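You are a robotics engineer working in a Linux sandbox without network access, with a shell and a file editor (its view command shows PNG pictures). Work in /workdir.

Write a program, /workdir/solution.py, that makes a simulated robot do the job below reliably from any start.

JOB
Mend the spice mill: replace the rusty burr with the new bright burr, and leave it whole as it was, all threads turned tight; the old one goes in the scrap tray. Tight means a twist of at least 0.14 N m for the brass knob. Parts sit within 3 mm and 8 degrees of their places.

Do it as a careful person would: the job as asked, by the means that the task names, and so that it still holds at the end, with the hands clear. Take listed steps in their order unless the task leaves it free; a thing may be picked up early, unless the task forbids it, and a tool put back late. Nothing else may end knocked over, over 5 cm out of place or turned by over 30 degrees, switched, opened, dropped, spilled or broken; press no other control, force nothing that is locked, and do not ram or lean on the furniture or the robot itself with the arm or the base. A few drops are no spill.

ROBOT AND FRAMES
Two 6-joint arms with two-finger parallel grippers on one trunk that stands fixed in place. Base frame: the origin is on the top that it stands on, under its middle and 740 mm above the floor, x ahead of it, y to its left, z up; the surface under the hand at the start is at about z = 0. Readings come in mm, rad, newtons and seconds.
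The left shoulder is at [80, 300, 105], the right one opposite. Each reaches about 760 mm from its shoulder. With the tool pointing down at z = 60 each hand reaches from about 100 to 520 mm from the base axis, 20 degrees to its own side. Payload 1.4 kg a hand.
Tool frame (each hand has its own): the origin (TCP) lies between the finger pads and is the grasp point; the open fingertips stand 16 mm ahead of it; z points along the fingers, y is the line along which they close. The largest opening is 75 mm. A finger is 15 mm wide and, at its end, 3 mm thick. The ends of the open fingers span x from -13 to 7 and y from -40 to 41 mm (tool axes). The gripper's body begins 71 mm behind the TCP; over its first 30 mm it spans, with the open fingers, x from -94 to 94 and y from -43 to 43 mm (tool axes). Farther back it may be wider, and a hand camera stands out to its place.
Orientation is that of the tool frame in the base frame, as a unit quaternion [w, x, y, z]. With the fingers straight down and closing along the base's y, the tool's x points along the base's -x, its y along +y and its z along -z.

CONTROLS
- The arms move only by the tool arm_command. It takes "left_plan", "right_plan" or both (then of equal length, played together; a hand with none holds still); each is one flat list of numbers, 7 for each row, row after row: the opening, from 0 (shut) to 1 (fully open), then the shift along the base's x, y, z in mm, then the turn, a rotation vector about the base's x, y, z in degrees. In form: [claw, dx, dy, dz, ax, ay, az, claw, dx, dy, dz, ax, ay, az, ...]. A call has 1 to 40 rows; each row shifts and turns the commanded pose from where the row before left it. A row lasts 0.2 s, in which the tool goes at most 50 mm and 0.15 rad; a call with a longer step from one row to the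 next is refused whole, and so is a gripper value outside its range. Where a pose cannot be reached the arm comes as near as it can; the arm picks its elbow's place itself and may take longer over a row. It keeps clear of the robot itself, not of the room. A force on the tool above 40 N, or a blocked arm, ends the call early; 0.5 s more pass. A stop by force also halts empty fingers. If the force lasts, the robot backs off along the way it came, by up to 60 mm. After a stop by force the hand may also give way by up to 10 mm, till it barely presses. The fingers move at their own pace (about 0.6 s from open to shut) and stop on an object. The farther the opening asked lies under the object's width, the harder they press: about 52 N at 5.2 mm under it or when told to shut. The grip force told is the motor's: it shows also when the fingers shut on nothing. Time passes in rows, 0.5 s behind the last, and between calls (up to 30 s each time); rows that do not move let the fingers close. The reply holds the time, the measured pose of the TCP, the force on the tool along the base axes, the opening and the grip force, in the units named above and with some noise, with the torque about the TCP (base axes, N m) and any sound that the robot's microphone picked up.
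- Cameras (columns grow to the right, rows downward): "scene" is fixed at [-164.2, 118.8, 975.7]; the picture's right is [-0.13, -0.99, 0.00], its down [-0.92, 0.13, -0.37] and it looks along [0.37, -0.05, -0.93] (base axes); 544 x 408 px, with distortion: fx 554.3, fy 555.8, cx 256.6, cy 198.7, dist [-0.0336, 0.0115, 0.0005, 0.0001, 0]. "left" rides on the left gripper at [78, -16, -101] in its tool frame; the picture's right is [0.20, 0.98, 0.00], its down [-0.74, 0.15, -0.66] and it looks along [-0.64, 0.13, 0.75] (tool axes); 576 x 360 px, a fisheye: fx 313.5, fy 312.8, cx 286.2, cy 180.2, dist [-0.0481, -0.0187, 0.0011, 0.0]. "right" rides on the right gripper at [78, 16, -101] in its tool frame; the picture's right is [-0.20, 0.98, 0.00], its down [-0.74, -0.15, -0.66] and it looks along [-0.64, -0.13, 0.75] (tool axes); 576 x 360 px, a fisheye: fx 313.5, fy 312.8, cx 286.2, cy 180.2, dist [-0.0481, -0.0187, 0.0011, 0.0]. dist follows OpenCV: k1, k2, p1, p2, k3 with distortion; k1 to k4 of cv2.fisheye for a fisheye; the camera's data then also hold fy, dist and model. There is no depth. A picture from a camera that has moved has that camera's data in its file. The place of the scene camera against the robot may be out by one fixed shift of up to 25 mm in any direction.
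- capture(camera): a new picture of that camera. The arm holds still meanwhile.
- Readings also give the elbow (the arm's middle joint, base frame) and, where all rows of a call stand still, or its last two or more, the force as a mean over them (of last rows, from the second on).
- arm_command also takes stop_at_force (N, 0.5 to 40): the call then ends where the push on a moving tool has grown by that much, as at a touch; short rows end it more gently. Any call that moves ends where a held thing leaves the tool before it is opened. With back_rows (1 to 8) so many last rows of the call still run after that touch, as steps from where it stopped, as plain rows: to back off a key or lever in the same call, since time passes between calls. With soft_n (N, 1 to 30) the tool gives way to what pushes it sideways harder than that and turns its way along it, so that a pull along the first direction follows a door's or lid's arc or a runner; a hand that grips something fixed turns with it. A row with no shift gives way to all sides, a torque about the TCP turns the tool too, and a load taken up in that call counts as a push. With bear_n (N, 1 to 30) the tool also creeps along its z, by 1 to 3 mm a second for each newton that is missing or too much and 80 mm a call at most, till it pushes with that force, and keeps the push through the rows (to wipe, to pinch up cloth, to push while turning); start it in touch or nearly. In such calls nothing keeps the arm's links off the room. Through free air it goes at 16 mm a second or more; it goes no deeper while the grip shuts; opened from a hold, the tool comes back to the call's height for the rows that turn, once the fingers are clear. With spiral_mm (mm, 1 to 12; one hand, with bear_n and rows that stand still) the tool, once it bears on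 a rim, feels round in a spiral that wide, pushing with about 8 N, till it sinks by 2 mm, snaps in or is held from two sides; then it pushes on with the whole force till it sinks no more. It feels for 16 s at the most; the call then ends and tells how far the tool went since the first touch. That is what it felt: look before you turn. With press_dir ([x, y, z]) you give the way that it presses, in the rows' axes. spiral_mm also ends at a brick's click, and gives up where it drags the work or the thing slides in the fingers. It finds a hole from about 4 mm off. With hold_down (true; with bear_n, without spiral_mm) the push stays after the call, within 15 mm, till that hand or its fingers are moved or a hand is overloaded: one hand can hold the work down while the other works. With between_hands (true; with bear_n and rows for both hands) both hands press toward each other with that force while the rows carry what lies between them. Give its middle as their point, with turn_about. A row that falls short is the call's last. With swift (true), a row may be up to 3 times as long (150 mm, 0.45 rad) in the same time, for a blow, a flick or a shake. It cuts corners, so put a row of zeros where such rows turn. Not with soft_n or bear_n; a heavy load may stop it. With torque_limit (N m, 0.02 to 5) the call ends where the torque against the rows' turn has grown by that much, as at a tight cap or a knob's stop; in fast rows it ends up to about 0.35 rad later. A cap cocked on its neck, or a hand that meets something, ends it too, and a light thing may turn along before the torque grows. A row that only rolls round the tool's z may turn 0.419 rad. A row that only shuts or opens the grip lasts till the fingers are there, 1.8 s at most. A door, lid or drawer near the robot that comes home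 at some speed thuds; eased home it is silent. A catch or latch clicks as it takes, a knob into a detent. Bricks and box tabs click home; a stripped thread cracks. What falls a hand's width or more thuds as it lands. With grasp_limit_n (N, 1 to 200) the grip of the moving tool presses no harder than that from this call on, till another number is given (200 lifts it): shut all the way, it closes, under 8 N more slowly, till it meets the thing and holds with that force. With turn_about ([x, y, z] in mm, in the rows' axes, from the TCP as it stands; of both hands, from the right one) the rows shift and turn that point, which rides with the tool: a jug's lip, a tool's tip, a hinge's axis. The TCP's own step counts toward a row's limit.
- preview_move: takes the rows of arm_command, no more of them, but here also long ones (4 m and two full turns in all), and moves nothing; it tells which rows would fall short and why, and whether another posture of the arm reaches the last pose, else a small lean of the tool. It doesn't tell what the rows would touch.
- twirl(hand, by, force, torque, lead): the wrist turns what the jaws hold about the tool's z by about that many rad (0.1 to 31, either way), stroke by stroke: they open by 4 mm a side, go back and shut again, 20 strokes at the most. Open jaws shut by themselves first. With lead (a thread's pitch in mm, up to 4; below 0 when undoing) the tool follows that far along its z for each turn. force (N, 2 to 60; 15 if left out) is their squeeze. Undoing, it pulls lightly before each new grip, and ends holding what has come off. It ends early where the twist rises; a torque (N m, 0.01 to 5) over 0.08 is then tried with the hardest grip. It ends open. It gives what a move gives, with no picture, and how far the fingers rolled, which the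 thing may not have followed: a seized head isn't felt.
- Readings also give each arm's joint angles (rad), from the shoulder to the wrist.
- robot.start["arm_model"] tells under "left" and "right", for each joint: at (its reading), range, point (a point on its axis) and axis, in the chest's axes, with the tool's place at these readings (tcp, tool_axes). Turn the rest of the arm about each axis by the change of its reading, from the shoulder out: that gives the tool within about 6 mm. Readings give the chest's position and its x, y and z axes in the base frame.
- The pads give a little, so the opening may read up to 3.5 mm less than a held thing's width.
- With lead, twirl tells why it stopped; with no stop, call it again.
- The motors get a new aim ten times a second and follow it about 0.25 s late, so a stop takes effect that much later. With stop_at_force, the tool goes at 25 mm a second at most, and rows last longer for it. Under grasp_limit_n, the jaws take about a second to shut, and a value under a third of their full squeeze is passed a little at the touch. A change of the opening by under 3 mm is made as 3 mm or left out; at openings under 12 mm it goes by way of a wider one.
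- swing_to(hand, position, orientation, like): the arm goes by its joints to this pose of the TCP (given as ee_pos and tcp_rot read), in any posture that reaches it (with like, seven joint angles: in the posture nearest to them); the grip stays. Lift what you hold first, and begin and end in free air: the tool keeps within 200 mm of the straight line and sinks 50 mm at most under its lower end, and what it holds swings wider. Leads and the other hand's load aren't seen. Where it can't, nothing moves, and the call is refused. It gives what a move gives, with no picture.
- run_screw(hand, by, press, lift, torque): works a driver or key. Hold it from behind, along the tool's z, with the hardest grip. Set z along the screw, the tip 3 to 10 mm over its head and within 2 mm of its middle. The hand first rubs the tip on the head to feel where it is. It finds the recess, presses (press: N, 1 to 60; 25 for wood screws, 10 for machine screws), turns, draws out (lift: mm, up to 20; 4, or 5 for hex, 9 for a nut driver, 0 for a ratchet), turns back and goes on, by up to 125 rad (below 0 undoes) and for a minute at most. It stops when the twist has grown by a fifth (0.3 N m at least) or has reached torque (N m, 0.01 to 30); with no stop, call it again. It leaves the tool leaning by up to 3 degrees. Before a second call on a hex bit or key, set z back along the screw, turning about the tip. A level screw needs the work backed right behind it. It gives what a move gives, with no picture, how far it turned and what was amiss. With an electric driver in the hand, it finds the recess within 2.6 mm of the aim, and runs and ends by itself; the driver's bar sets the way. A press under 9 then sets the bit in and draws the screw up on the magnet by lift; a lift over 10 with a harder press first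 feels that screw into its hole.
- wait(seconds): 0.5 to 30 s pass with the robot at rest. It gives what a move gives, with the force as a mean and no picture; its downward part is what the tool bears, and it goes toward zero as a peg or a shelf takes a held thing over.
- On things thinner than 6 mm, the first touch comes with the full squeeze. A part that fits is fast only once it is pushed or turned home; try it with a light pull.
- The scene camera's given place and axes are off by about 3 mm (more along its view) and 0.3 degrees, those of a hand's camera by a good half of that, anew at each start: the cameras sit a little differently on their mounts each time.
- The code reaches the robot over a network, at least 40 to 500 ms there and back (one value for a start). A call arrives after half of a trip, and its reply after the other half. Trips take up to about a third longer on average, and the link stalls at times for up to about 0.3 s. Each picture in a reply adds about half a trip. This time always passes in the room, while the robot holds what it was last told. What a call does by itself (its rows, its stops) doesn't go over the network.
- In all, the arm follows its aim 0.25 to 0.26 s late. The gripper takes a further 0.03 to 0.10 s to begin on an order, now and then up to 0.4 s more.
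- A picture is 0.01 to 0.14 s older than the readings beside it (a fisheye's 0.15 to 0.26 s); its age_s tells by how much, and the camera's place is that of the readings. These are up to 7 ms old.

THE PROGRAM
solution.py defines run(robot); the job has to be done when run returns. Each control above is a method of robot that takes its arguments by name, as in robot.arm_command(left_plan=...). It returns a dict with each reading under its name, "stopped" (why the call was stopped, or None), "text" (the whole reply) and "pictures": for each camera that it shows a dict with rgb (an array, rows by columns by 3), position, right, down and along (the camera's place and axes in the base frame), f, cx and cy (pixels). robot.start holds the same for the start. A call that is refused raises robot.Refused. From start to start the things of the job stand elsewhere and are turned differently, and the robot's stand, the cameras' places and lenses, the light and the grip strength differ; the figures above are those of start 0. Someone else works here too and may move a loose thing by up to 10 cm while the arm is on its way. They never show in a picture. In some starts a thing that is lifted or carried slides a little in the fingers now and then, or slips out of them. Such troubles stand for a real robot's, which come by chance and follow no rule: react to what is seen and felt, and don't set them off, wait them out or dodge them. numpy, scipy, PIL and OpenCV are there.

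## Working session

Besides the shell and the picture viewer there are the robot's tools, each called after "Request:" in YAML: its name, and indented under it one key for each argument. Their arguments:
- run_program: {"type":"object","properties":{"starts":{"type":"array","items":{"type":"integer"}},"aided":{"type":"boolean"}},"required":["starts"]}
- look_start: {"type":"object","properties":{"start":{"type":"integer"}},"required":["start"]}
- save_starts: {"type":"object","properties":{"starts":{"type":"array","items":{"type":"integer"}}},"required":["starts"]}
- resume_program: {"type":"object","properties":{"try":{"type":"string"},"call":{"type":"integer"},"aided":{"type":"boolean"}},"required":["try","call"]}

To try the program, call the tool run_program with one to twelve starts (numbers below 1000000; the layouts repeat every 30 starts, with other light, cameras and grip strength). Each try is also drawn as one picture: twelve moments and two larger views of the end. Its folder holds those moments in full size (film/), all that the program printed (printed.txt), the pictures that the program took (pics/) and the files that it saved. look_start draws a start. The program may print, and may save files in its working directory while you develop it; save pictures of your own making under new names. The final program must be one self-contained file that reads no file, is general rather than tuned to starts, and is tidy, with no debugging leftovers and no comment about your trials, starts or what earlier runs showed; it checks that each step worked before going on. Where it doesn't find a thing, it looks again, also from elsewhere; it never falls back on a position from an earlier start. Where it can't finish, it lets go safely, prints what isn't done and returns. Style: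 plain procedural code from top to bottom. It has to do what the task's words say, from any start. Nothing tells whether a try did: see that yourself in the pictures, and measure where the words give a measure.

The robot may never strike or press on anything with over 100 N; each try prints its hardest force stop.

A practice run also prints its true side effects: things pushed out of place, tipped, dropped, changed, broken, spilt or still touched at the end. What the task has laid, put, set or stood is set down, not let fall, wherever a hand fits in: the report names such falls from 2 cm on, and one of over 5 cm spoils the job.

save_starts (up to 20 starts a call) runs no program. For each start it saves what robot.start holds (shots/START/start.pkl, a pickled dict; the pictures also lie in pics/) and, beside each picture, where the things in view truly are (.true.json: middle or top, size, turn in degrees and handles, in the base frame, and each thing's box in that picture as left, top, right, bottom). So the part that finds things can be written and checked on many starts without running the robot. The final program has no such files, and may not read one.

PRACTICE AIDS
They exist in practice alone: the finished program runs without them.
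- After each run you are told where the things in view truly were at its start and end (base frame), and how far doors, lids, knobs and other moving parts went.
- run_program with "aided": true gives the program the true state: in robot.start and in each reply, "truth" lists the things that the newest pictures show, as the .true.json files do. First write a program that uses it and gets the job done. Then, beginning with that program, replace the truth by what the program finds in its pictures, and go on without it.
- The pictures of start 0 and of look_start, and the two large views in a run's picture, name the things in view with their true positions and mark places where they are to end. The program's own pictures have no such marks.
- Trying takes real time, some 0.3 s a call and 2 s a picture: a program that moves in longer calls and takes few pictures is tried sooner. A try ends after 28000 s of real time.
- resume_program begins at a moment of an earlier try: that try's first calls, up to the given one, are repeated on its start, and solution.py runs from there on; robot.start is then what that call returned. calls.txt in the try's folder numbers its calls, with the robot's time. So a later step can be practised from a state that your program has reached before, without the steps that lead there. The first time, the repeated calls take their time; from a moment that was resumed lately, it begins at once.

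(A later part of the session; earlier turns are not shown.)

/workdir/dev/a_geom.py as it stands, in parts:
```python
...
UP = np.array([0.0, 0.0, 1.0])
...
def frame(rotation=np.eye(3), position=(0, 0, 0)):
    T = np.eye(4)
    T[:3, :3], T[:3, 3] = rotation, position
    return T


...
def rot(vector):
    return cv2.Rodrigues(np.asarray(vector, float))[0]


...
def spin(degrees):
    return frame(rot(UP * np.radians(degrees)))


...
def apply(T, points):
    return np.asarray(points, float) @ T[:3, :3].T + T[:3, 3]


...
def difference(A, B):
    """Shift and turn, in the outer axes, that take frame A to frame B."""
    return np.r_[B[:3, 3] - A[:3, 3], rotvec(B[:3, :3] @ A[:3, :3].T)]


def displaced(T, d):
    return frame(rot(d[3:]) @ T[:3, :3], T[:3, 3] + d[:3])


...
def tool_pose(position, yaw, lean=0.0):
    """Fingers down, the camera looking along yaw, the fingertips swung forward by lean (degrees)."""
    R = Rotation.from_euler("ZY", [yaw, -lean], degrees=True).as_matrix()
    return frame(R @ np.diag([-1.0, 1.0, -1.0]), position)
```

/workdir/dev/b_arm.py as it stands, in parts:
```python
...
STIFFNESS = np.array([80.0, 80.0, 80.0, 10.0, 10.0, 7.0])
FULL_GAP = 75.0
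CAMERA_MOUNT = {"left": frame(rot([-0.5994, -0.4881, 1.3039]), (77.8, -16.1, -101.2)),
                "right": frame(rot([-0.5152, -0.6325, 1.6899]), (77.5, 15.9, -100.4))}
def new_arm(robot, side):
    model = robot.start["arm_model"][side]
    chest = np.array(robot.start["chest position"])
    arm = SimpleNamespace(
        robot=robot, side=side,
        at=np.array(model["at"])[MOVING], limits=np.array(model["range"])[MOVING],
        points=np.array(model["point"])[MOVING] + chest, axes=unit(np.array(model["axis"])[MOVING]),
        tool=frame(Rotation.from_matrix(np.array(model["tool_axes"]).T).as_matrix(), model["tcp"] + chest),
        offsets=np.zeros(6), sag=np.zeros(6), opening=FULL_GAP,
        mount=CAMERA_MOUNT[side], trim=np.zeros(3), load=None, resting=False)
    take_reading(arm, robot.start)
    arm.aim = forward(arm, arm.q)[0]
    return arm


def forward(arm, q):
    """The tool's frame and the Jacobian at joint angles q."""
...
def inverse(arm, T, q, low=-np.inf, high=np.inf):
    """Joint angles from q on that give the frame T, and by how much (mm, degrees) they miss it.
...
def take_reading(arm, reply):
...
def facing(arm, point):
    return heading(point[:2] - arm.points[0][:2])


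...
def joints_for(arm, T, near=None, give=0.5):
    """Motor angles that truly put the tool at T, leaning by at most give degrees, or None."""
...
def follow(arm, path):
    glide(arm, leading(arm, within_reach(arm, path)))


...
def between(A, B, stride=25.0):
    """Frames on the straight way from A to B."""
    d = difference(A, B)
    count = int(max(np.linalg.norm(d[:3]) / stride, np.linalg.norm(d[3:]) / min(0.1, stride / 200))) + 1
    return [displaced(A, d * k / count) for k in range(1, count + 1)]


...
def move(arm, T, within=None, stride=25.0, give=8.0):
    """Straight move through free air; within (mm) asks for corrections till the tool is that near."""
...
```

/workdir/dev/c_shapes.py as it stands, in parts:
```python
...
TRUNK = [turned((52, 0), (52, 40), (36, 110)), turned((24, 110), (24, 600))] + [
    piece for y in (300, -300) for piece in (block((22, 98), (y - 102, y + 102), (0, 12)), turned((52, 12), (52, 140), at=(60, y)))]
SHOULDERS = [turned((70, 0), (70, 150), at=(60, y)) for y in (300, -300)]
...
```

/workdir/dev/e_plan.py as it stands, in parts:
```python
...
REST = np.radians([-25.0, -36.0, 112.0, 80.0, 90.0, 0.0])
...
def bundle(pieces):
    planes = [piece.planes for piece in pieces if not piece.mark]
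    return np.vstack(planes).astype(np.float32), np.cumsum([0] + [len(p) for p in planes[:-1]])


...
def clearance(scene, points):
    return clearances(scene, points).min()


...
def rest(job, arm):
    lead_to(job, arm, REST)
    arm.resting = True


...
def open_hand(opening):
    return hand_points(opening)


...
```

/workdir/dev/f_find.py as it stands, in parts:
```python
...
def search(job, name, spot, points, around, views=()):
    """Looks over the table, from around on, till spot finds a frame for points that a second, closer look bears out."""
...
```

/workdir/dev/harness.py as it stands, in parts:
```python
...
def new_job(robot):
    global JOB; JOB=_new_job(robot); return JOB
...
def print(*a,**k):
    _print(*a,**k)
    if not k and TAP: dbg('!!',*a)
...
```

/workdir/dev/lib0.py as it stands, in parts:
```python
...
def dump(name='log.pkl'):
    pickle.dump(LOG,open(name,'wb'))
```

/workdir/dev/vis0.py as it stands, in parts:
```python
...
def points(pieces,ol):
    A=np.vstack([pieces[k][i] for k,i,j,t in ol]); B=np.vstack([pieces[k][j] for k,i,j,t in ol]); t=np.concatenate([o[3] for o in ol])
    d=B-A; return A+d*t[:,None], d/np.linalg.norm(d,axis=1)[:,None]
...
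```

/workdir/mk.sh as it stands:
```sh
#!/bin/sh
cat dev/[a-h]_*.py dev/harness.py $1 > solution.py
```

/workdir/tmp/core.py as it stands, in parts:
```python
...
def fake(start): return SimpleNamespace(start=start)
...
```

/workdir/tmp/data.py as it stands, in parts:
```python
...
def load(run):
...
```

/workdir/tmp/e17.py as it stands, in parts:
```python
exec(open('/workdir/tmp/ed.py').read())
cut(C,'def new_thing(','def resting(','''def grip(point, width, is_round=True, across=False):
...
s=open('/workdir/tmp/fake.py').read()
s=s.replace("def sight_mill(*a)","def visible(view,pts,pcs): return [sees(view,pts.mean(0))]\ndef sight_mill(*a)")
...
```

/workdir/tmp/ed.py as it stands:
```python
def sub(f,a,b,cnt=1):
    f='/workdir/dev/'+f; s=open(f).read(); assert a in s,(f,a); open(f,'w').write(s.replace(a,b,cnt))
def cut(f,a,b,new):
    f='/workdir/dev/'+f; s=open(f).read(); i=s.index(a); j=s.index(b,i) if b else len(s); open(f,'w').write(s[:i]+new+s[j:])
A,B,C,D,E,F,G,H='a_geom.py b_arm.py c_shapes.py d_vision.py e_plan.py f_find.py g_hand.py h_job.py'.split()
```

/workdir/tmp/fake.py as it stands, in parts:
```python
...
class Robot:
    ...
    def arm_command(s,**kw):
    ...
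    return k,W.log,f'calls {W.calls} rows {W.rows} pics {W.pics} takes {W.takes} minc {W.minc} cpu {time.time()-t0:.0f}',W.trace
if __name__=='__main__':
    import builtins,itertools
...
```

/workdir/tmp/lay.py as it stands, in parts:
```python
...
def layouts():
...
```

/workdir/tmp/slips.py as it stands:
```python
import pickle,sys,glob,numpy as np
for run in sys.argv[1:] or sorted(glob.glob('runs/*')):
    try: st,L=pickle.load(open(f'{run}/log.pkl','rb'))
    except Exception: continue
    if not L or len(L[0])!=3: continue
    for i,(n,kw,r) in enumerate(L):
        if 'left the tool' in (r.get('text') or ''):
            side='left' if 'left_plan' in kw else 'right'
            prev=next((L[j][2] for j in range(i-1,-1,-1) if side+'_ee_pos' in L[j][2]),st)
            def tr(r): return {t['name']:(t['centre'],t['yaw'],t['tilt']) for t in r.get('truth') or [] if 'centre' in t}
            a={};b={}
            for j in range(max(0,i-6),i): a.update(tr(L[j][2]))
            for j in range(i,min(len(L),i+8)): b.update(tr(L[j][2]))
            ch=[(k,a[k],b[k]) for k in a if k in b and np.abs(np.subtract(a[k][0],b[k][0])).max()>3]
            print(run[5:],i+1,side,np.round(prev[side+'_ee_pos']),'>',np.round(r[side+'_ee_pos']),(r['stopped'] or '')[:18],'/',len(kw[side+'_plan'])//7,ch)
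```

```bash
cd /workdir && python3 - <<'E'
exec(open('/workdir/tmp/core.py').read())
st,L=pickle.load(open('runs/029_start21/log.pkl','rb'))
job=new_job(fake(st)); a=job.arms[0]; print(a.limits.T)
take_reading(a,L[162][2]); aim=forward(a,a.q)[0]; q=a.q; print(q)
for row in np.reshape(L[163][1]['left_plan'],(-1,7)):
    aim=displaced(aim,np.r_[row[1:4],np.radians(row[4:])]); q=inverse(a,aim,q)[0]; print(q)
import glob
# all 'out of reach' in recent runs
for d in sorted(glob.glob('runs/02[5-9]_*')):
    try: st,L=pickle.load(open(d+'/log.pkl','rb'))
    except Exception: continue
    for i,(n,kw,r) in enumerate(L):
        if 'out of reach' in r.get('text',''): print(d,i,[l for l in r['text'].split('\n') if 'out of reach' in l][0][50:])
E
```

```text
[[-2.58 -1.54  0.03 -1.54  0.03 -2.06]
 [ 3.02  2.06  3.05  1.54  3.11  2.06]]
[ 1.01  0.05  1.52  1.19  1.54 -0.07]
[ 1.01  0.06  1.5   1.23  1.54 -0.07]
[1.03 0.11 1.42 1.25 1.57 0.  ]
[1.04 0.17 1.33 1.26 1.59 0.08]
[1.06 0.23 1.25 1.28 1.61 0.16]
[1.07 0.28 1.17 1.3  1.63 0.23]
[1.09 0.34 1.09 1.32 1.66 0.31]
[1.11 0.4  1.01 1.33 1.68 0.38]
[1.12 0.45 0.93 1.35 1.7  0.46]
[1.14 0.51 0.85 1.36 1.72 0.53]
[1.15 0.56 0.78 1.38 1.74 0.61]
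[1.17 0.61 0.71 1.39 1.77 0.69]
[1.19 0.66 0.64 1.4  1.79 0.76]
[1.2  0.7  0.58 1.4  1.81 0.84]
[1.22 0.74 0.54 1.4  1.83 0.91]
[1.23 0.77 0.51 1.39 1.86 0.99]
[1.23 0.77 0.51 1.39 1.86 0.99]
[1.22 0.82 0.53 1.41 1.84 1.  ]
[1.22 0.87 0.53 1.42 1.84 1.  ]
[1.22 0.91 0.53 1.42 1.84 1.01]
[1.22 0.96 0.53 1.43 1.85 1.02]
[1.22 1.   0.51 1.42 1.86 1.03]
[1.22 1.   0.51 1.42 1.86 1.03]
runs/026_start10 21 arm can: row 22 (row 22: joint 4 at its end (1 is at the shoulder); short by 4.0 mm and 0.035 rad)
runs/026_start13 152 rm can: row 2 (row 2: joint 4 at its end (1 is at the shoulder); short by 21.0 mm and 0.07 rad)
runs/026_start13 154 rm can: row 17 (row 17: the arm would meet the robot's body; short by 15.0 mm and 0.105 rad)
runs/026_start13 155 rm can: row 1 (row 1: the arm would meet the robot's body; short by 15.0 mm and 0.087 rad)
runs/026_start13 156 rm can: row 1 (row 1: the arm would meet the robot's body; short by 14.0 mm and 0.087 rad)
runs/026_start13 157 rm can: row 1 (row 1: the arm would meet the robot's body; short by 7.0 mm and 0.035 rad)
runs/026_start13 159 rm can: row 4 (row 4: joint 4 at its end (1 is at the shoulder); short by 5.0 mm and 0.017 rad)
runs/026_start13 160 rm can: row 1 (row 1: joint 4 at its end (1 is at the shoulder); short by 18.0 mm and 0.105 rad)
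runs/026_start13 248 rm can: row 2 (row 2: the arm would meet the robot's body; short by 5.0 mm and 0.0 rad)
runs/026_start13 253 rm can: row 5 (row 5: the arm would meet the robot's body; short by 4.0 mm and 0.0 rad)
runs/026_start13 265 rm can: row 1 (row 1: the arm would meet the robot's body; short by 4.0 mm and 0.0 rad)
runs/026_start13 274 rm can: row 3 (row 3: the arm would meet the robot's body; short by 5.0 mm and 0.0 rad)
runs/026_start13 276 rm can: row 2 (row 2: the arm would meet the robot's body; short by 3.0 mm and 0.017 rad)
runs/026_start25 126 rm can: row 1 (row 1: joint 4 at its end (1 is at the shoulder); short by 8.0 mm and 0.0 rad)
runs/026_start25 283 rm can: row 24 (row 24: the arm would meet the other arm; short by 5.0 mm and 0.0 rad)
runs/026_start25 296 rm can: row 1 (row 1: joint 4 at its end (1 is at the shoulder); short by 4.0 mm and 0.105 rad)
runs/026_start25 354 rm can: row 24 (row 24: the arm would meet the other arm; short by 18.0 mm and 0.017 rad)
runs/026_start25 367 rm can: row 3 (row 3: joint 4 at its end (1 is at the shoulder); short by 3.0 mm and 0.052 rad)
runs/026_start25 388 rm can: row 24 (row 24: the arm would meet the other arm; short by 12.0 mm and 0.017 rad)
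runs/029_start21 163 rm can: row 17 (row 17: joint 4 at its end (1 is at the shoulder); short by 20.0 mm and 0.07 rad)
```

```bash
cd /workdir && cat > dev/ex17.py <<'E'
def main(robot):
    st,L=pickle.load(open('/workdir/runs/029_start21/log.pkl','rb'))
    rows=np.reshape(L[163][1]['left_plan'],(-1,7))
    print(robot.preview_move(left_plan=rows.ravel().tolist())['text'][:400])
    fine=np.vstack([rows[:16]]+[np.repeat(r[None]*np.r_[1,[1/4]*6],4,0) for r in rows[16:21]])
    print(robot.preview_move(left_plan=fine.ravel().tolist())['text'][:400])
    r=robot.arm_command(left_plan=rows[:16].ravel().tolist()); print(r['left_ee_pos'],r['left_joint angles'])
    r=robot.arm_command(left_plan=fine[16:].ravel().tolist()); print(r['left_ee_pos'],r['left_joint angles'],'out of reach' in r['text'])
E
./mk.sh dev/ex17.py
```

```text
(no output)
```

Request:
resume_program:
  try: "runs/029_start21"
  call: 163
  aided: true

```text
start 21: the program ran to its end; ended at 423 s after 4 calls; force stops 0; side effects: sm worn is still touched; picture: runs/030_start21/film.png
truly, at the start (base frame, mm): bright burr middle [121.0, 53.0, 36.0], turned 96.0 degrees; mill crank middle [235.0, -5.0, 123.0], turned -90.0 degrees; brass knob middle [235.0, 30.0, 124.0], turned -90.0 degrees; rusty burr middle [235.0, 30.0, 78.0], turned -90.0 degrees; scrap tray top [240.0, -170.0, 4.0], turned -90.0 degrees; scrap tray middle [240.0, -170.0, 13.0], turned -90.0 degrees; mill leaflet middle [533.0, -11.0, 133.0], turned -75.0 degrees
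truly, at the end (base frame, mm): bright burr middle [121.0, 53.0, 36.0], turned 96.0 degrees; mill crank middle [338.0, 290.0, 21.0], turned -2.0 degrees; brass knob middle [265.0, 170.0, 10.0], turned -139.0 degrees; rusty burr middle [242.0, -171.0, 66.0], turned -31.0 degrees; scrap tray top [240.0, -170.0, 4.0], turned -90.0 degrees; scrap tray middle [240.0, -170.0, 13.0], turned -90.0 degrees; mill leaflet middle [533.0, -11.0, 133.0], turned -75.0 degrees
left hand would fall short: row 15 (row 15: joint 4 at its end (1 is at the shoulder); short by 8.0 mm and 0.035 rad; another posture of the arm reaches the last pose)
left hand would fall short: row 15 (row 15: joint 4 at its end (1 is at the shoulder); short by 8.0 mm and 0.035 rad; another posture of the arm reaches the last pose)
[241.1, -176.6, 194.1] [1.229, 0.873, 0.0, 0.304, 1.513, 1.848, 0.976]
[242.4, -178.2, 85.9] [1.225, 1.07, 0.0, 0.342, 1.524, 1.854, 1.026] False
```

```bash
cd /workdir && python3 - <<'E'
exec(open('tmp/ed.py').read())
sub(B,'''    take_reading(arm, robot.start)
    arm.aim''','''    arm.limits[2, 0] = LEAST_ELBOW
    take_reading(arm, robot.start)
    arm.aim''')
sub(B,'FULL_GAP = 75.0\n','FULL_GAP, LEAST_ELBOW = 75.0, 0.45\n')
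E
./mk.sh; OMP_NUM_THREADS=1 timeout 560 python3 tmp/fake.py 0 29 0 2>&1 | tail -12
```

```text
good 30 of 30
```

Request:
run_program:
  starts: [27,28,48,31,32,33,34,35,37,38,39,42]
  aided: true

```text
start 27: the program ran to its end; ended at 1081 s after 377 calls; force stops 0; side effects: none; picture: runs/031_start27/film.png
truly, at the start (base frame, mm): bright burr middle [205.0, 184.0, 36.0], turned -99.0 degrees; mill crank middle [235.0, 45.0, 123.0], turned -90.0 degrees; brass knob middle [235.0, 80.0, 124.0], turned -90.0 degrees; rusty burr middle [235.0, 80.0, 78.0], turned -90.0 degrees; scrap tray top [207.0, -37.0, 4.0], turned -24.0 degrees; mill leaflet middle [574.0, 27.0, 133.0], turned -78.0 degrees; scrap tray middle [207.0, -37.0, 13.0], turned -24.0 degrees
truly, at the end (base frame, mm): bright burr middle [235.0, 80.0, 78.0], turned -90.0 degrees; mill crank middle [235.0, 45.0, 123.0], turned -90.0 degrees; brass knob middle [235.0, 80.0, 124.0], turned -121.0 degrees; rusty burr middle [210.0, -31.0, 40.0], turned -111.0 degrees; scrap tray top [207.0, -37.0, 4.0], turned -23.0 degrees; scrap tray middle [207.0, -37.0, 13.0], turned -23.0 degrees
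fit_knob: the knob slipped out of the fingers
fit_knob: the knob does not catch its thread
The mill is mended.

start 28: the program ran to its end; ended at 877 s after 337 calls; force stops 0; side effects: none; picture: runs/031_start28/film.png
truly, at the start (base frame, mm): bright burr middle [222.0, 210.0, 36.0], turned -130.0 degrees; mill crank middle [185.0, 45.0, 123.0], turned -90.0 degrees; brass knob middle [185.0, 80.0, 124.0], turned -90.0 degrees; rusty burr middle [185.0, 80.0, 78.0], turned -90.0 degrees; scrap tray top [190.0, -120.0, 4.0], turned -90.0 degrees; mill leaflet middle [522.0, 184.0, 133.0], turned -89.0 degrees; scrap tray middle [190.0, -120.0, 13.0], turned -90.0 degrees
truly, at the end (base frame, mm): bright burr middle [185.0, 80.0, 78.0], turned 178.0 degrees; mill crank middle [184.0, 45.0, 123.0], turned -92.0 degrees; brass knob middle [185.0, 80.0, 124.0], turned -76.0 degrees; rusty burr middle [198.0, -122.0, 40.0], turned -39.0 degrees; scrap tray top [190.0, -120.0, 4.0], turned -90.0 degrees; scrap tray middle [190.0, -120.0, 13.0], turned -90.0 degrees; mill leaflet middle [522.0, 184.0, 133.0], turned -89.0 degrees
The mill is mended.

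start 48: the program ran to its end; ended at 959 s after 356 calls; force stops 0; side effects: none; picture: runs/031_start48/film.png
truly, at the start (base frame, mm): bright burr middle [297.0, 73.0, 36.0], turned 78.0 degrees; mill crank middle [185.0, 45.0, 123.0], turned -90.0 degrees; brass knob middle [185.0, 80.0, 124.0], turned -90.0 degrees; rusty burr middle [185.0, 80.0, 78.0], turned -90.0 degrees; scrap tray top [190.0, -120.0, 4.0], turned -90.0 degrees; mill leaflet middle [489.0, -39.0, 133.0], turned -86.0 degrees; scrap tray middle [190.0, -120.0, 13.0], turned -90.0 degrees
truly, at the end (base frame, mm): bright burr middle [186.0, 80.0, 78.0], turned 90.0 degrees; mill crank middle [186.0, 45.0, 123.0], turned -90.0 degrees; brass knob middle [185.0, 80.0, 124.0], turned -119.0 degrees; rusty burr middle [196.0, -119.0, 40.0], turned -41.0 degrees; scrap tray top [190.0, -120.0, 4.0], turned -90.0 degrees; scrap tray middle [190.0, -120.0, 13.0], turned -90.0 degrees
The mill is mended.

start 31: the program ran to its end; ended at 988 s after 346 calls; force stops 0; side effects: none; picture: runs/031_start31/film.png
truly, at the start (base frame, mm): bright burr middle [262.0, 189.0, 36.0], turned 48.0 degrees; mill crank middle [235.0, -105.0, 123.0], turned -90.0 degrees; brass knob middle [235.0, -70.0, 124.0], turned -90.0 degrees; rusty burr middle [235.0, -70.0, 78.0], turned -90.0 degrees; scrap tray top [324.0, -160.0, 4.0], turned -90.0 degrees; scrap tray middle [324.0, -160.0, 13.0], turned -90.0 degrees; mill leaflet middle [530.0, -54.0, 133.0], turned -86.0 degrees
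truly, at the end (base frame, mm): bright burr middle [235.0, -69.0, 78.0], turned 0.0 degrees; mill crank middle [235.0, -105.0, 123.0], turned -91.0 degrees; brass knob middle [235.0, -70.0, 124.0], turned -173.0 degrees; rusty burr middle [321.0, -161.0, 40.0], turned -156.0 degrees; scrap tray top [324.0, -160.0, 4.0], turned -90.0 degrees; scrap tray middle [324.0, -160.0, 13.0], turned -90.0 degrees
The mill is mended.

start 32: the program ran to its end; ended at 948 s after 351 calls; force stops 0; side effects: none; picture: runs/031_start32/film.png
truly, at the start (base frame, mm): bright burr middle [112.0, 4.0, 36.0], turned 27.0 degrees; mill crank middle [235.0, -5.0, 123.0], turned -90.0 degrees; brass knob middle [235.0, 30.0, 124.0], turned -90.0 degrees; rusty burr middle [235.0, 30.0, 78.0], turned -90.0 degrees; scrap tray top [255.0, -110.0, 4.0], turned -92.0 degrees; mill leaflet middle [571.0, 170.0, 133.0], turned -97.0 degrees; scrap tray middle [255.0, -110.0, 13.0], turned -92.0 degrees
truly, at the end (base frame, mm): bright burr middle [235.0, 31.0, 78.0], turned -2.0 degrees; mill crank middle [234.0, -5.0, 123.0], turned -92.0 degrees; rusty burr middle [250.0, -112.0, 40.0], turned -32.0 degrees; scrap tray top [255.0, -110.0, 4.0], turned -92.0 degrees; scrap tray middle [255.0, -110.0, 13.0], turned -92.0 degrees; mill leaflet middle [571.0, 170.0, 133.0], turned -97.0 degrees
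The mill is mended.

start 33: the program ran to its end; ended at 925 s after 345 calls; force stops 0; side effects: none; picture: runs/031_start33/film.png
truly, at the start (base frame, mm): bright burr middle [152.0, 142.0, 36.0], turned -168.0 degrees; mill crank middle [235.0, -5.0, 123.0], turned -90.0 degrees; brass knob middle [235.0, 30.0, 124.0], turned -90.0 degrees; rusty burr middle [235.0, 30.0, 78.0], turned -90.0 degrees; scrap tray top [187.0, -103.0, 4.0], turned 136.0 degrees; mill leaflet middle [492.0, -45.0, 133.0], turned -87.0 degrees; scrap tray middle [187.0, -103.0, 13.0], turned 136.0 degrees
truly, at the end (base frame, mm): bright burr middle [235.0, 30.0, 78.0], turned 180.0 degrees; mill crank middle [236.0, -5.0, 123.0], turned -91.0 degrees; brass knob middle [235.0, 30.0, 124.0], turned -56.0 degrees; rusty burr middle [191.0, -103.0, 40.0], turned -70.0 degrees; scrap tray top [187.0, -103.0, 4.0], turned 136.0 degrees; scrap tray middle [187.0, -103.0, 13.0], turned 136.0 degrees
The mill is mended.

start 34: the program ran to its end; ended at 913 s after 338 calls; force stops 0; side effects: none; picture: runs/031_start34/film.png
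truly, at the start (base frame, mm): bright burr middle [207.0, 135.0, 36.0], turned -97.0 degrees; mill crank middle [235.0, -5.0, 123.0], turned -90.0 degrees; brass knob middle [235.0, 30.0, 124.0], turned -90.0 degrees; rusty burr middle [235.0, 30.0, 78.0], turned -90.0 degrees; scrap tray top [185.0, -91.0, 4.0], turned -140.0 degrees; mill leaflet middle [562.0, 23.0, 133.0], turned -78.0 degrees; scrap tray middle [185.0, -91.0, 13.0], turned -140.0 degrees
truly, at the end (base frame, mm): bright burr middle [235.0, 30.0, 78.0], turned -90.0 degrees; mill crank middle [236.0, -5.0, 123.0], turned -91.0 degrees; brass knob middle [235.0, 30.0, 124.0], turned -56.0 degrees; rusty burr middle [186.0, -87.0, 40.0], turned -102.0 degrees; scrap tray top [185.0, -91.0, 4.0], turned -140.0 degrees; scrap tray middle [185.0, -91.0, 13.0], turned -140.0 degrees
The mill is mended.

start 35: the program ran to its end; ended at 933 s after 346 calls; force stops 0; side effects: none; picture: runs/031_start35/film.png
truly, at the start (base frame, mm): bright burr middle [77.0, 105.0, 36.0], turned -23.0 degrees; mill crank middle [235.0, 95.0, 123.0], turned -90.0 degrees; brass knob middle [235.0, 130.0, 124.0], turned -90.0 degrees; rusty burr middle [235.0, 130.0, 78.0], turned -90.0 degrees; scrap tray top [267.0, 6.0, 4.0], turned 174.0 degrees; mill leaflet middle [603.0, 150.0, 133.0], turned -95.0 degrees; scrap tray middle [267.0, 6.0, 13.0], turned 174.0 degrees
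truly, at the end (base frame, mm): bright burr middle [235.0, 130.0, 78.0], turned -2.0 degrees; mill crank middle [234.0, 95.0, 123.0], turned -92.0 degrees; brass knob middle [235.0, 130.0, 124.0], turned -55.0 degrees; rusty burr middle [267.0, 10.0, 40.0], turned -157.0 degrees; scrap tray top [267.0, 6.0, 4.0], turned 174.0 degrees; scrap tray middle [267.0, 6.0, 13.0], turned 174.0 degrees; grooved post middle [260.0, -780.0, 76.0], turned -90.0 degrees; grooved post middle [320.0, -780.0, 76.0], turned -90.0 degrees
The mill is mended.

start 37: the program ran to its end; ended at 1000 s after 338 calls; force stops 0; side effects: none; picture: runs/031_start37/film.png
truly, at the start (base frame, mm): bright burr middle [161.0, 112.0, 36.0], turned 42.0 degrees; mill crank middle [185.0, -55.0, 123.0], turned -90.0 degrees; brass knob middle [185.0, -20.0, 124.0], turned -90.0 degrees; rusty burr middle [185.0, -20.0, 78.0], turned -90.0 degrees; scrap tray top [177.0, -144.0, 4.0], turned -177.0 degrees; scrap tray middle [177.0, -144.0, 13.0], turned -177.0 degrees; mill leaflet middle [471.0, 41.0, 133.0], turned -84.0 degrees
truly, at the end (base frame, mm): bright burr middle [185.0, -19.0, 78.0], turned 92.0 degrees; mill crank middle [187.0, -55.0, 123.0], turned -88.0 degrees; brass knob middle [185.0, -20.0, 124.0], turned -93.0 degrees; rusty burr middle [180.0, -143.0, 40.0], turned -40.0 degrees; scrap tray top [177.0, -144.0, 4.0], turned -177.0 degrees; scrap tray middle [177.0, -144.0, 13.0], turned -177.0 degrees; mill leaflet middle [471.0, 41.0, 133.0], turned -84.0 degrees
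The mill is mended.

start 38: the program ran to its end; ended at 665 s after 238 calls; force stops 0; side effects: none; picture: runs/031_start38/film.png
truly, at the start (base frame, mm): bright burr middle [34.0, 164.0, 36.0], turned -96.0 degrees; mill crank middle [185.0, 45.0, 123.0], turned -90.0 degrees; brass knob middle [185.0, 80.0, 124.0], turned -90.0 degrees; rusty burr middle [185.0, 80.0, 78.0], turned -90.0 degrees; scrap tray top [190.0, -120.0, 4.0], turned -90.0 degrees; mill leaflet middle [532.0, 197.0, 133.0], turned -85.0 degrees; scrap tray middle [190.0, -120.0, 13.0], turned -90.0 degrees
truly, at the end (base frame, mm): bright burr middle [33.0, 159.0, 36.0], turned -85.0 degrees; mill crank middle [284.0, 308.0, 21.0], turned -27.0 degrees; brass knob middle [299.0, 157.0, 10.0], turned -131.0 degrees; rusty burr middle [194.0, -121.0, 40.0], turned -37.0 degrees; scrap tray top [190.0, -120.0, 4.0], turned -90.0 degrees; scrap tray middle [190.0, -120.0, 13.0], turned -90.0 degrees; mill leaflet middle [532.0, 197.0, 133.0], turned -85.0 degrees
fit_burr: the fingers did not close on the bright burr
fit_burr: the left arm was stopped on its way
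fit_burr: the left arm was stopped on its way
fit_burr: the left arm was stopped on its way
fit_burr: the left arm was stopped on its way
fit_burr: the left arm was stopped on its way
fit_burr: the left arm was stopped on its way
fit_burr: the left arm was stopped on its way
Not done: fit_burr, fit_crank, fit_knob, inspect_mill, inspect_tray

start 39: the program ran to its end; ended at 1108 s after 418 calls; force stops 0; side effects: none; picture: runs/031_start39/film.png
truly, at the start (base frame, mm): bright burr middle [160.0, 204.0, 36.0], turned 173.0 degrees; mill crank middle [185.0, -5.0, 123.0], turned -90.0 degrees; brass knob middle [185.0, 30.0, 124.0], turned -90.0 degrees; rusty burr middle [185.0, 30.0, 78.0], turned -90.0 degrees; scrap tray top [180.0, -110.0, 4.0], turned -27.0 degrees; mill leaflet middle [544.0, 111.0, 133.0], turned -84.0 degrees; scrap tray middle [180.0, -110.0, 13.0], turned -27.0 degrees
truly, at the end (base frame, mm): bright burr middle [185.0, 30.0, 78.0], turned 179.0 degrees; mill crank middle [185.0, -5.0, 123.0], turned -91.0 degrees; brass knob middle [185.0, 30.0, 124.0], turned -41.0 degrees; rusty burr middle [183.0, -111.0, 40.0], turned -162.0 degrees; scrap tray top [180.0, -110.0, 4.0], turned -27.0 degrees; scrap tray middle [180.0, -110.0, 13.0], turned -27.0 degrees; mill leaflet middle [544.0, 111.0, 133.0], turned -84.0 degrees
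fit_burr: the bright burr slipped out of the fingers
The mill is mended.

start 42: the program ran to its end; ended at 1002 s after 350 calls; force stops 0; side effects: none; picture: runs/031_start42/film.png
truly, at the start (base frame, mm): bright burr middle [243.0, 82.0, 36.0], turned 139.0 degrees; mill crank middle [235.0, -105.0, 123.0], turned -90.0 degrees; brass knob middle [235.0, -70.0, 124.0], turned -90.0 degrees; rusty burr middle [235.0, -70.0, 78.0], turned -90.0 degrees; scrap tray top [261.0, -201.0, 4.0], turned 100.0 degrees; scrap tray middle [261.0, -201.0, 13.0], turned 100.0 degrees; mill leaflet middle [603.0, -12.0, 133.0], turned -89.0 degrees
truly, at the end (base frame, mm): bright burr middle [235.0, -70.0, 78.0], turned 92.0 degrees; mill crank middle [237.0, -105.0, 123.0], turned -88.0 degrees; brass knob middle [235.0, -70.0, 124.0], turned -79.0 degrees; rusty burr middle [264.0, -198.0, 40.0], turned 175.0 degrees; scrap tray top [261.0, -201.0, 4.0], turned 100.0 degrees; scrap tray middle [261.0, -201.0, 13.0], turned 100.0 degrees
The mill is mended.
```

```bash
cd /workdir; sed -n '/== fit_burr/,$p' runs/031_start38/dbg.txt | cut -c1-170 | head -50; python3 - <<'E'
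import pickle
st,L=pickle.load(open('/workdir/runs/031_start38/log.pkl','rb'))
for i,(n,kw,r) in enumerate(L):
    if 'out of reach' in r.get('text',''): print(i+1,r['left_ee_pos'],r['left_joint angles'],[l for l in r['text'].split('\n') if 'out of reach' in l][0][50:])
E
```

```text
== fit_burr at call 170
#170 choose_grasp(bright burr ( ) (18 12 24 30) <lambda> None) = left c3.6 [ 55 159  57] [180.  18.] TRUE [34.0, 164.0, 36.0] y-96.0 t0
#170 t482 > take(bright burr left c3.6 [ 55 159  57] [180.  18.])
  #173 spot_bore(view30 [ 54.5  158.77  35.75]) = <48.0 166.4 -0.6 y79.3 t1.2> 
 #173 relocate(bright burr view30) = True TRUE [34.0, 164.0, 36.0] y-96.0 t0
 #180 take TROUBLE the fingers did not close on the bright burr
!! fit_burr: the fingers did not close on the bright burr
#180 t506 > put_in_order()
#182 t509 > find(bright burr)
 #185 spot_lying(view31 bright burr None) = None TRUE [33.0, 159.0, 36.0] y-85.0 t0 score 0.48 [0.42 0.48]
 #187 spot_lying(view32 bright burr None) = None TRUE [33.0, 159.0, 36.0] y-85.0 t0 score 0.40 [0.29 0.4 ]
 #189 spot_lying(view33 bright burr None) = None TRUE [33.0, 159.0, 36.0] y-85.0 t0 score 0.49 [0.33 0.49]
 #191 spot_bore(view34 None) = <50.3 157.0 -1.7 y2.9 t0.3> 
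 #193 spot_bore(view35 [ 50.41 157.1    0.  ]) = <51.5 157.3 -2.8 y88.1 t0.4> 
#193 choose_grasp(bright burr ( ) (18 12 24 30) <lambda> None) = left c3.7 [ 52 157  57] [180.  18.] TRUE [33.0, 159.0, 36.0] y-85.0 t0
#193 t558 > take(bright burr left c3.7 [ 52 157  57] [180.  18.])
  #196 spot_bore(view36 [ 51.71 157.35  35.75]) = <47.2 161.0 -0.1 y2.9 t1.0> 
 #196 relocate(bright burr view36) = True TRUE [33.0, 159.0, 36.0] y-85.0 t0
 #197 take TROUBLE the left arm was stopped on its way
!! fit_burr: the left arm was stopped on its way
#197 t568 > put_in_order()
#199 choose_grasp(bright burr ( ) (18 12 24 30) <lambda> None) = left c4.6 [ 47 161  48] [-15.  24.] TRUE [33.0, 159.0, 36.0] y-85.0 t0
#199 t571 > take(bright burr left c4.6 [ 47 161  48] [-15.  24.])
  #203 spot_bore(view37 [ 46.62 161.32  35.37]) = <53.9 155.3 2.1 y1.5 t0.9> 
 #203 relocate(bright burr view37) = True TRUE [33.0, 159.0, 36.0] y-85.0 t0
 #204 take TROUBLE the left arm was stopped on its way
!! fit_burr: the left arm was stopped on its way
#204 t586 > put_in_order()
#206 choose_grasp(bright burr ( ) (18 12 24 30) <lambda> None) = left c3.6 [ 54 156  50] [180.  12.] TRUE [33.0, 159.0, 36.0] y-85.0 t0
#206 t589 > take(bright burr left c3.6 [ 54 156  50] [180.  12.])
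  #209 spot_bore(view38 [ 53.89 155.93  37.57]) = <47.9 160.4 -0.3 y1.4 t1.0> 
 #209 relocate(bright burr view38) = True TRUE [33.0, 159.0, 36.0] y-85.0 t0
 #210 take TROUBLE the left arm was stopped on its way
!! fit_burr: the left arm was stopped on its way
#210 t602 > put_in_order()
#212 choose_grasp(bright burr ( ) (18 12 24 30) <lambda> None) = left c4.0 [ 47 161  47] [180.  12.] TRUE [33.0, 159.0, 36.0] y-85.0 t0
#212 t605 > take(bright burr left c4.0 [ 47 161  47] [180.  12.])
  #215 spot_bore(view39 [ 47.4  160.64  35.14]) = <47.0 158.3 0.4 y5.5 t0.9> 
 #215 relocate(bright burr view39) = True TRUE [33.0, 159.0, 36.0] y-85.0 t0
 #216 take TROUBLE the left arm was stopped on its way
!! fit_burr: the left arm was stopped on its way
#216 t611 > put_in_order()
#218 choose_grasp(bright burr ( ) (18 12 24 30) <lambda> None) = left c3.5 [ 47 159  57] [180.  18.] TRUE [33.0, 159.0, 36.0] y-85.0 t0
#218 t614 > take(bright burr left c3.5 [ 47 159  57] [180.  18.])
  #221 spot_bore(view40 [ 46.56 158.65  35.91]) = <48.0 161.5 -0.2 y1.9 t0.9> 
 #221 relocate(bright burr view40) = True TRUE [33.0, 159.0, 36.0] y-85.0 t0
 #222 take TROUBLE the left arm was stopped on its way
!! fit_burr: the left arm was stopped on its way
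#222 t620 > put_in_order()
#224 choose_grasp(bright burr ( ) (18 12 24 30) <lambda> None) = left c5.0 [ 47 162  48] [-15.  24.] TRUE [33.0, 159.0, 36.0] y-85.0 t0
177 [55.3, 184.8, 77.3] [1.492, -0.552, 0.0, 2.393, 1.381, 1.23, -1.581] rm can: row 1 (row 1: the arm would meet the robot's body; short by 4.0 mm and 0.0 rad)
197 [58.8, 182.9, 78.8] [1.464, -0.532, 0.0, 2.381, 1.388, 1.232, -1.599] rm can: row 2 (row 2: the arm would meet the robot's body; short by 5.0 mm and 0.0 rad)
204 [45.4, 180.5, 77.3] [1.888, -0.473, 0.0, 2.367, 1.415, 1.962, 1.749] rm can: row 2 (row 2: the arm would meet the robot's body; short by 11.0 mm and 0.017 rad)
210 [68.7, 181.0, 78.0] [1.524, -0.52, 0.0, 2.375, 1.372, 1.33, -1.553] rm can: row 2 (row 2: the arm would meet the robot's body; short by 14.0 mm and 0.0 rad)
216 [59.6, 181.7, 78.7] [1.628, -0.536, 0.0, 2.379, 1.353, 1.351, -1.438] rm can: row 2 (row 2: the arm would meet the robot's body; short by 13.0 mm and 0.017 rad)
222 [55.9, 187.7, 78.3] [1.442, -0.515, 0.0, 2.379, 1.417, 1.204, -1.635] rm can: row 1 (row 1: the arm would meet the robot's body; short by 4.0 mm and 0.0 rad)
229 [46.6, 184.1, 77.1] [1.873, -0.487, 0.0, 2.374, 1.414, 1.955, 1.695] rm can: row 2 (row 2: the arm would meet the robot's body; short by 8.0 mm and 0.017 rad)
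236 [59.2, 184.4, 77.8] [1.326, -0.469, 0.0, 2.368, 1.442, 1.148, -1.768] rm can: row 2 (row 2: the arm would meet the robot's body; short by 4.0 mm and 0.0 rad)
```

```bash
cd /workdir && sed -n '/== fit_knob/,/== inspect_mill/p' runs/031_start27/dbg.txt | cut -c1-170 | head -70; python3 tmp/slips.py runs/031_* | cut -c1-200
```

```text
== fit_knob at call 218
#218 choose_grasp(knob () (0) <lambda> (left)) = left c0.6 [335 171  14] [ 0. -0.] TRUE [336.0, 178.0, 10.0] y-158.0 t0
#218 t613 > take(knob left c0.6 [335 171  14] [ 0. -0.])
  #221 spot_lying(view36 knob [335.28 171.38   7.72]) = <336.1 170.9 -1.6 y37.3 t0.6> TRUE [336.0, 178.0, 10.0] y-158.0 t0 score 0.92 [0.92 0.81 0.82]
 #221 relocate(knob view36) = True TRUE [336.0, 178.0, 10.0] y-158.0 t0
#226 < take = True TRUE [336.0, 180.0, 10.0] y-160.0 t1
#227 t633 > start_thread(left)
   #228 STOP stopped in row 4 (left hand): the held thing left the tool; the commanded pose is now the measured one
 #228 start_thread TROUBLE the knob slipped out of the fingers
!! fit_knob: the knob slipped out of the fingers
#228 t635 > put_in_order()
#230 t639 > find(knob)
 #233 spot_lying(view37 knob None) = <326.4 172.9 1.6 y48.2 t1.1> TRUE [327.0, 180.0, 14.0] y-153.0 t46 score 0.82 [0.82 0.78 0.8 ]
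 #235 spot_lying(view38 knob [326.57 173.07   0.  ]) = <326.5 172.5 0.1 y36.1 t3.1> TRUE [327.0, 180.0, 14.0] y-153.0 t46 score 0.79 [0.79 0.7  0.78]
#235 choose_grasp(knob () (0) <lambda> (left)) = left c0.7 [327 173  16] [ 0. -0.] TRUE [327.0, 180.0, 14.0] y-153.0 t46
#235 t653 > take(knob left c0.7 [327 173  16] [ 0. -0.])
  #238 spot_lying(view39 knob [326.93 172.81  10.  ]) = <327.4 174.0 -0.3 y49.0 t3.9> TRUE [327.0, 180.0, 14.0] y-153.0 t46 score 0.76 [0.76 0.75 0.75]
 #238 relocate(knob view39) = True TRUE [327.0, 180.0, 14.0] y-153.0 t46
#242 < take = True TRUE [327.0, 183.0, 15.0] y-156.0 t48
#243 t671 > start_thread(left)
 #245 in_hand_look(left view40) = fit<5.2 -0.1 -4.1 y56.4 t44.0> s0.78 n249 
 #245 t676 > set_down(left <262.7 220.3 2.7 y56.9 t16.0>)
  #247 in_hand_look(left view41) = fit<0.2 0.1 -12.1 y50.1 t0.7> s0.77 n251 
  #250 lower(left <262.7 220.3 2.7 y56.9 t16.0>) = 5.61 
   #253 spot_lying(view42 knob [259.88 220.9   10.  ]) = <264.4 223.4 1.7 y45.4 t1.3> TRUE [265.0, 227.0, 10.0] y-158.0 t0 score 0.89 [0.89 0.62 0.74]
  #253 relocate(knob view42) = True TRUE [265.0, 227.0, 10.0] y-158.0 t0
 #253 start_thread TROUBLE the knob does not catch its thread
!! fit_knob: the knob does not catch its thread
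#253 t693 > put_in_order()
#255 choose_grasp(knob () (0) <lambda> (left)) = left c0.5 [265 223  18] [ 0. -0.] TRUE [265.0, 227.0, 10.0] y-158.0 t0
#255 t698 > take(knob left c0.5 [265 223  18] [ 0. -0.])
  #258 spot_lying(view43 knob [264.61 223.27  11.48]) = <267.9 222.1 -1.2 y41.9 t0.8> TRUE [265.0, 227.0, 10.0] y-158.0 t0 score 0.91 [0.91 0.81 0.81]
 #258 relocate(knob view43) = True TRUE [265.0, 227.0, 10.0] y-158.0 t0
#264 < take = True TRUE [265.0, 229.0, 10.0] y-159.0 t1
#265 t717 > start_thread(left)
 #267 in_hand_look(left view44) = fit<-0.9 0.1 -11.1 y39.9 t1.7> s0.88 n232 
   #341 STOP stopped in row 8 (left hand): the torque grew by the amount asked; the commanded pose is now the measured one
#343 t998 > tighten(left)
#361 < tighten = True 
== inspect_mill at call 362
031_start27 228 left [334. 181.  36.] > [335. 180. 120.] stopped in row 4 ( / 21 [('brass knob', ([335.0, 180.0, 29.0], -160.0, 2), ([327.0, 180.0, 14.0], -153.0, 46))]
031_start39 177 left [154. 191.  75.] > [162. 178. 130.] stopped in row 5 ( / 28 [('bright burr', ([161.0, 203.0, 59.0], 171.0, 1), ([217.0, 156.0, 13.0], -116.0, 96))]
```

```bash
cd /workdir && cat > dev/ex17.py <<'E'
def main(robot):
    import re
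    job=new_job(robot); a=job.arms[0]; rng=np.random.default_rng(1); out=[]
    move(a, tool_pose((260,300,160),0,5),give=20); rest(job,job.arms[1]) if False else None
    b=job.arms[1]; move(b, tool_pose((250,-300,160),0,5),give=20); follow(b,list(np.linspace(b.q,REST,12)[1:]))
    n=0
    while n<420:
        z=rng.uniform(15,130); lean=rng.uniform(-33,44); turn=rng.uniform(-115,115); a.opening=rng.choice([20,50,75])
        if n%2:
            d=spin(rng.uniform(-125,40))[:3,0]; P=a.points[0]*(1,1,0)+230*d+z*UP; Q=P-190*d
        else:
            y=rng.uniform(-200,180); P=np.array([200,y,z]); Q=np.array([-40,y,z])
        A=tool_pose(P,facing(a,P)+turn,lean); B=tool_pose(Q,facing(a,P)+turn,lean); q=joints_for(a,A)
        if q is None: continue
        path=list(np.linspace(a.q,q,12)[1:]); 
        for T in between(A,B,9):
            q=joints_for(a,T,q)
            if q is None: break
            path.append(q)
        if len(path)<16: continue
        rows=[]; last=a.aim
        for q in path:
            T=forward(a,q)[0]; s=difference(last,T); last=T; rows.append([a.opening/75,*s[:3],*np.degrees(s[3:])])
        t=robot.preview_move(left_plan=np.ravel(rows[:40]).tolist())['text']; n+=1
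        out.append((path,a.opening,t))
    pickle.dump(out,open('probe.pkl','wb'))
E
./mk.sh dev/ex17.py
```

```text
(no output)
```

Request:
run_program:
  starts: [38]
  aided: true

```text
start 38: the program ran to its end; ended at 164 s after 423 calls; force stops 0; side effects: none; picture: runs/032_start38/film.png
truly, at the start (base frame, mm): bright burr middle [34.0, 164.0, 36.0], turned -96.0 degrees; mill crank middle [185.0, 45.0, 123.0], turned -90.0 degrees; brass knob middle [185.0, 80.0, 124.0], turned -90.0 degrees; rusty burr middle [185.0, 80.0, 78.0], turned -90.0 degrees; scrap tray top [190.0, -120.0, 4.0], turned -90.0 degrees; mill leaflet middle [532.0, 197.0, 133.0], turned -85.0 degrees; scrap tray middle [190.0, -120.0, 13.0], turned -90.0 degrees
truly, at the end (base frame, mm): bright burr middle [34.0, 164.0, 36.0], turned -96.0 degrees; mill crank middle [185.0, 45.0, 123.0], turned -90.0 degrees; brass knob middle [185.0, 80.0, 124.0], turned -90.0 degrees; rusty burr middle [185.0, 80.0, 78.0], turned -90.0 degrees; scrap tray top [190.0, -120.0, 4.0], turned -90.0 degrees; mill leaflet middle [532.0, 197.0, 133.0], turned -85.0 degrees; scrap tray middle [190.0, -120.0, 13.0], turned -90.0 degrees
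```

```bash
cd /workdir && cat > tmp/p1.py <<'E'
exec(open('/workdir/tmp/core.py').read())
import re,collections
st,L=pickle.load(open('runs/032_start38/log.pkl','rb')); job=new_job(fake(st)); a=job.arms[0]
P=pickle.load(open('runs/032_start38/probe.pkl','rb'))
print(a.points.round(), a.axes.round(2))
print(collections.Counter(re.sub(r'[\d.]+','',t)[:90] for _,_,t in P).most_common(6))
def links(q):
    T=np.eye(4); pts=[]
    for axis,point,angle in zip(a.axes,a.points,q-a.at):
        pts.append(apply(T,point)); R=rot(axis*angle); T=T@frame(R,point-R@point)
    return np.array(pts)
D=[]
for k,(path,op,t) in enumerate(P):
    m=re.search(r'row (\d+): ([^;]*);',t)
    last=len(path[:40])
    if m:
        r=int(m.group(1))
        if 'body' in m.group(2): D.append((path[r-1],op,1,k))
        last=r-1
    D+=[(q,op,0,k) for q in path[max(11,last-2):last]]
def feats(q,op):
    T=forward(a,q)[0]; h=apply(T,open_hand(op)); l=links(q); fore=np.linspace(l[2],l[3],12)
    return clearance(bundle(SHOULDERS),h),clearance(bundle(TRUNK),h),np.hypot(fore[:,0],fore[:,1]).min(),np.hypot(*l[4,:2]),q[2],*T[:3,3]
if __name__=='__main__':
  X=np.array([feats(q,op) for q,op,_,_ in D]); y=np.array([d[2] for d in D]); print(len(y),y.sum())
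  near=X[:,0]<X[:,1]-5
  for name,m,c in(('shoulder',near,0),('trunk',~near,1)):
    print(name,'hit',np.percentile(X[m&(y==1),c],[0,10,25,50,75,90,97,100]).round(),'free',np.percentile(X[m&(y==0),c],[0,10,25,50,75]).round())
  print(X[(y==1)&(X[:,:2].min(1)>12)].round(1)[:40])
E
python3 tmp/p1.py
```

```text
[[ 60. 300.  64.]
 [ 80. 300. 105.]
 [192. 298. 344.]
 [443. 296. 358.]
 [482. 295. 284.]
 [442. 295. 249.]] [[ 0.    0.   -1.  ]
 [ 0.01  1.    0.  ]
 [ 0.01  1.    0.  ]
 [ 0.01  1.    0.  ]
 [ 1.   -0.01 -0.02]
 [ 0.02  0.02  1.  ]]
[('every row is in reach', 59), ("left hand would fall short: row , , , , , , ,  (row : the arm would meet the robot's body;", 24), ("left hand would fall short: row , , , , , , , , , ,  (row : the arm would meet the robot's", 24), ('left hand would fall short: row , , , , , , , , , , , ,  (row : the arm would meet the rob', 23), ('left hand would fall short: row , , , , , , , , , , ,  (row : the arm would meet the robot', 22), ('left hand would fall short: row , , , , , , , , , , , , ,  (row : the arm would meet the r', 22)]
1073 348
shoulder hit [-43. -23. -18.  -9.   1.  10.  18.  27.] free [-43. -15.  -9.   2.  15.]
trunk hit [-36. -22. -19. -15.  -1.  14.  25.  32.] free [-38. -19. -13.   1.  18.]
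[[  20.    22.4  190.6  166.2    2.5  130.6  184.8   49.9]
 [  16.1   19.2  123.7  208.     1.6   66.7 -156.    46.8]
 [  17.3   21.4  264.8  269.2    2.6   84.4  133.1   37. ]
 [  41.1   21.8  156.3  134.9    2.5  128.9  147.8   18.7]
 [  71.5   14.4  106.9  101.3    2.3   31.1  106.1   24.2]
 [ 107.6   14.1   78.    45.3    2.    66.7   73.5  122.6]
 [  63.3   21.    89.2   69.3    2.4   75.6  112.5   25.8]
 [  28.1   19.3  176.   157.3    2.5   69.9  147.9   27.7]
 [  38.7   30.3  265.3  269.1    2.6   84.4  130.    34.3]
 [  13.4   23.4  305.3  370.1    2.3  159.8  288.8   60.6]
 [  28.    22.4  212.   216.3    2.3   71.5  156.7   50.2]
 [  15.1   28.    54.3  169.4    1.5   48.9 -125.9   16.3]
 [  17.6   21.4  274.9  277.5    2.7  137.8  149.9   20.4]
 [  22.7   23.7  192.   165.8    2.5   90.6  159.6   44. ]
 [  71.1   16.4   73.1  144.5    1.6  146.7   11.9   18.9]
 [  16.3   31.6  160.6  150.     2.4  146.   207.4   52. ]
 [  25.8   24.5  197.   178.6    2.4   93.3  152.    52.9]
 [  14.9   32.8  303.7  347.2    2.4  133.   196.7   68.9]
 [ 123.1   26.1  168.3  193.5    2.1   75.6  -56.7   50. ]
 [  20.9   29.5  154.2  127.3    2.4   48.9  145.    57.3]
 [  12.1   19.4  113.2  203.7    1.6   75.6 -156.6   47.4]
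 [  19.    26.9   90.2  188.8    1.7  146.7 -191.    34.5]
 [  43.1   23.3   88.9   62.2    2.1   22.2  162.6   96.9]
 [  22.6   32.6  198.1  198.8    2.2  135.1  209.3   67.7]
 [  16.9   32.8  273.2  386.4    2.3  165.6  327.2  126. ]
 [  64.1   12.8  159.2  128.7    2.5   93.3   13.2   43.9]
 [  18.6   20.   178.   148.7    2.6  128.9  167.1   30.9]
 [  33.    32.1  211.6  212.5    2.3   69.9  148.    60.3]
 [  27.5   36.1  186.9  164.7    2.4   81.8  149.2   64.5]
 [  17.4   29.9  128.7  235.9    1.3   84.4 -167.4   62.4]
 [  37.7   16.6   58.8  176.8    1.4  102.2 -150.9   40.8]
 [  27.6   29.1  219.   206.3    2.5   93.3  149.2   42.4]
 [  20.3   30.7  291.6  488.1    2.3  147.3  349.5   67.4]
 [  58.3   32.2   24.6  157.5    1.4  -31.1 -116.1   33.7]
 [  78.3   13.    71.5  161.5    1.5   84.4  -53.5   17. ]
 [  24.7   28.9   90.6   74.     2.3  105.5  163.7   69.6]]
```

```bash
cd /workdir && python3 - <<'E'
import pickle,re,collections
P=pickle.load(open('runs/032_start38/probe.pkl','rb'))
for k in (0,1,2,5,8): print(len(P[k][0]),P[k][2][:300])
print(collections.Counter(m for _,_,t in P for m in re.findall(r'\(row \d+: ([^;]*)',t)))
n=0
for p,_,t in P:
    r=list(map(int,re.findall(r'\d+',t.split('(')[0])))
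    if r and r[-1]!=len(p[:40]): n+=1; print(len(p),t[:200]) if n<5 else 0
print(n)
st,L=pickle.load(open('runs/032_start38/log.pkl','rb')); print(L[-1][2].keys())
E
python3 -c "
import sys; sys.path.insert(0,'/workdir/tmp'); import lay
L=lay.layouts()
print([(k,[round(c) for c in L[k]['bright burr']['centre'][:2]]) for k in range(30)])"
```

```text
38 left hand would fall short: row 31, 32, 33, 34, 35, 36, 37, 38 (row 31: the arm would meet the robot's body; short by 5.0 mm and 0.0 rad; another posture of the arm reaches the last pose)
30 left hand would fall short: row 15, 16, 17, 18, 19, 20, 21, 22, 23, 24, 25, 26, 27, 28, 29, 30 (row 15: the arm would meet the robot's body; short by 8.0 mm and 0.0 rad; no clear posture reaches the last pose from here)
38 left hand would fall short: row 30, 31, 32, 33, 34, 35, 36, 37, 38 (row 30: the arm would meet the robot's body; short by 7.0 mm and 0.0 rad; another posture of the arm reaches the last pose)
23 every row is in reach
38 left hand would fall short: row 23, 24, 25, 26, 27, 28, 29, 30, 31, 32, 33, 34, 35, 36, 37, 38 (row 23: the arm would meet the robot's body; short by 3.0 mm and 0.0 rad; no clear posture reaches the last pose from here)
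Counter({"the arm would meet the robot's body": 348, 'the arm would meet the other arm': 13})
24 left hand would fall short: row 9, 10, 11, 12, 13, 14 (row 9: the arm would meet the robot's body; short by 23.0 mm and 0.192 rad; another posture of the arm reaches the last pose)
33 left hand would fall short: row 9, 10, 11 (row 9: the arm would meet the robot's body; short by 12.0 mm and 0.035 rad; no clear posture reaches the last pose from here)
19 left hand would fall short: row 11, 12, 13 (row 11: the arm would meet the robot's body; short by 35.0 mm and 0.244 rad; another posture of the arm reaches the last pose)
21 left hand would fall short: row 11 (row 11: the arm would meet the robot's body; short by 35.0 mm and 0.07 rad; another posture of the arm reaches the last pose)
4
dict_keys(['stopped', 'text', 'left hand would fall short', 'truth'])
[(0, [243, 201]), (1, [262, 189]), (2, [112, 4]), (3, [152, 142]), (4, [207, 135]), (5, [77, 105]), (6, [215, 315]), (7, [161, 112]), (8, [34, 164]), (9, [160, 204]), (10, [245, 328]), (11, [110, -12]), (12, [243, 82]), (13, [289, 57]), (14, [95, 16]), (15, [254, -13]), (16, [337, 192]), (17, [228, 140]), (18, [297, 73]), (19, [79, 120]), (20, [312, 240]), (21, [121, 53]), (22, [247, 168]), (23, [116, 83]), (24, [340, 133]), (25, [160, 93]), (26, [333, 8]), (27, [205, 184]), (28, [222, 210]), (29, [44, 130])]
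```

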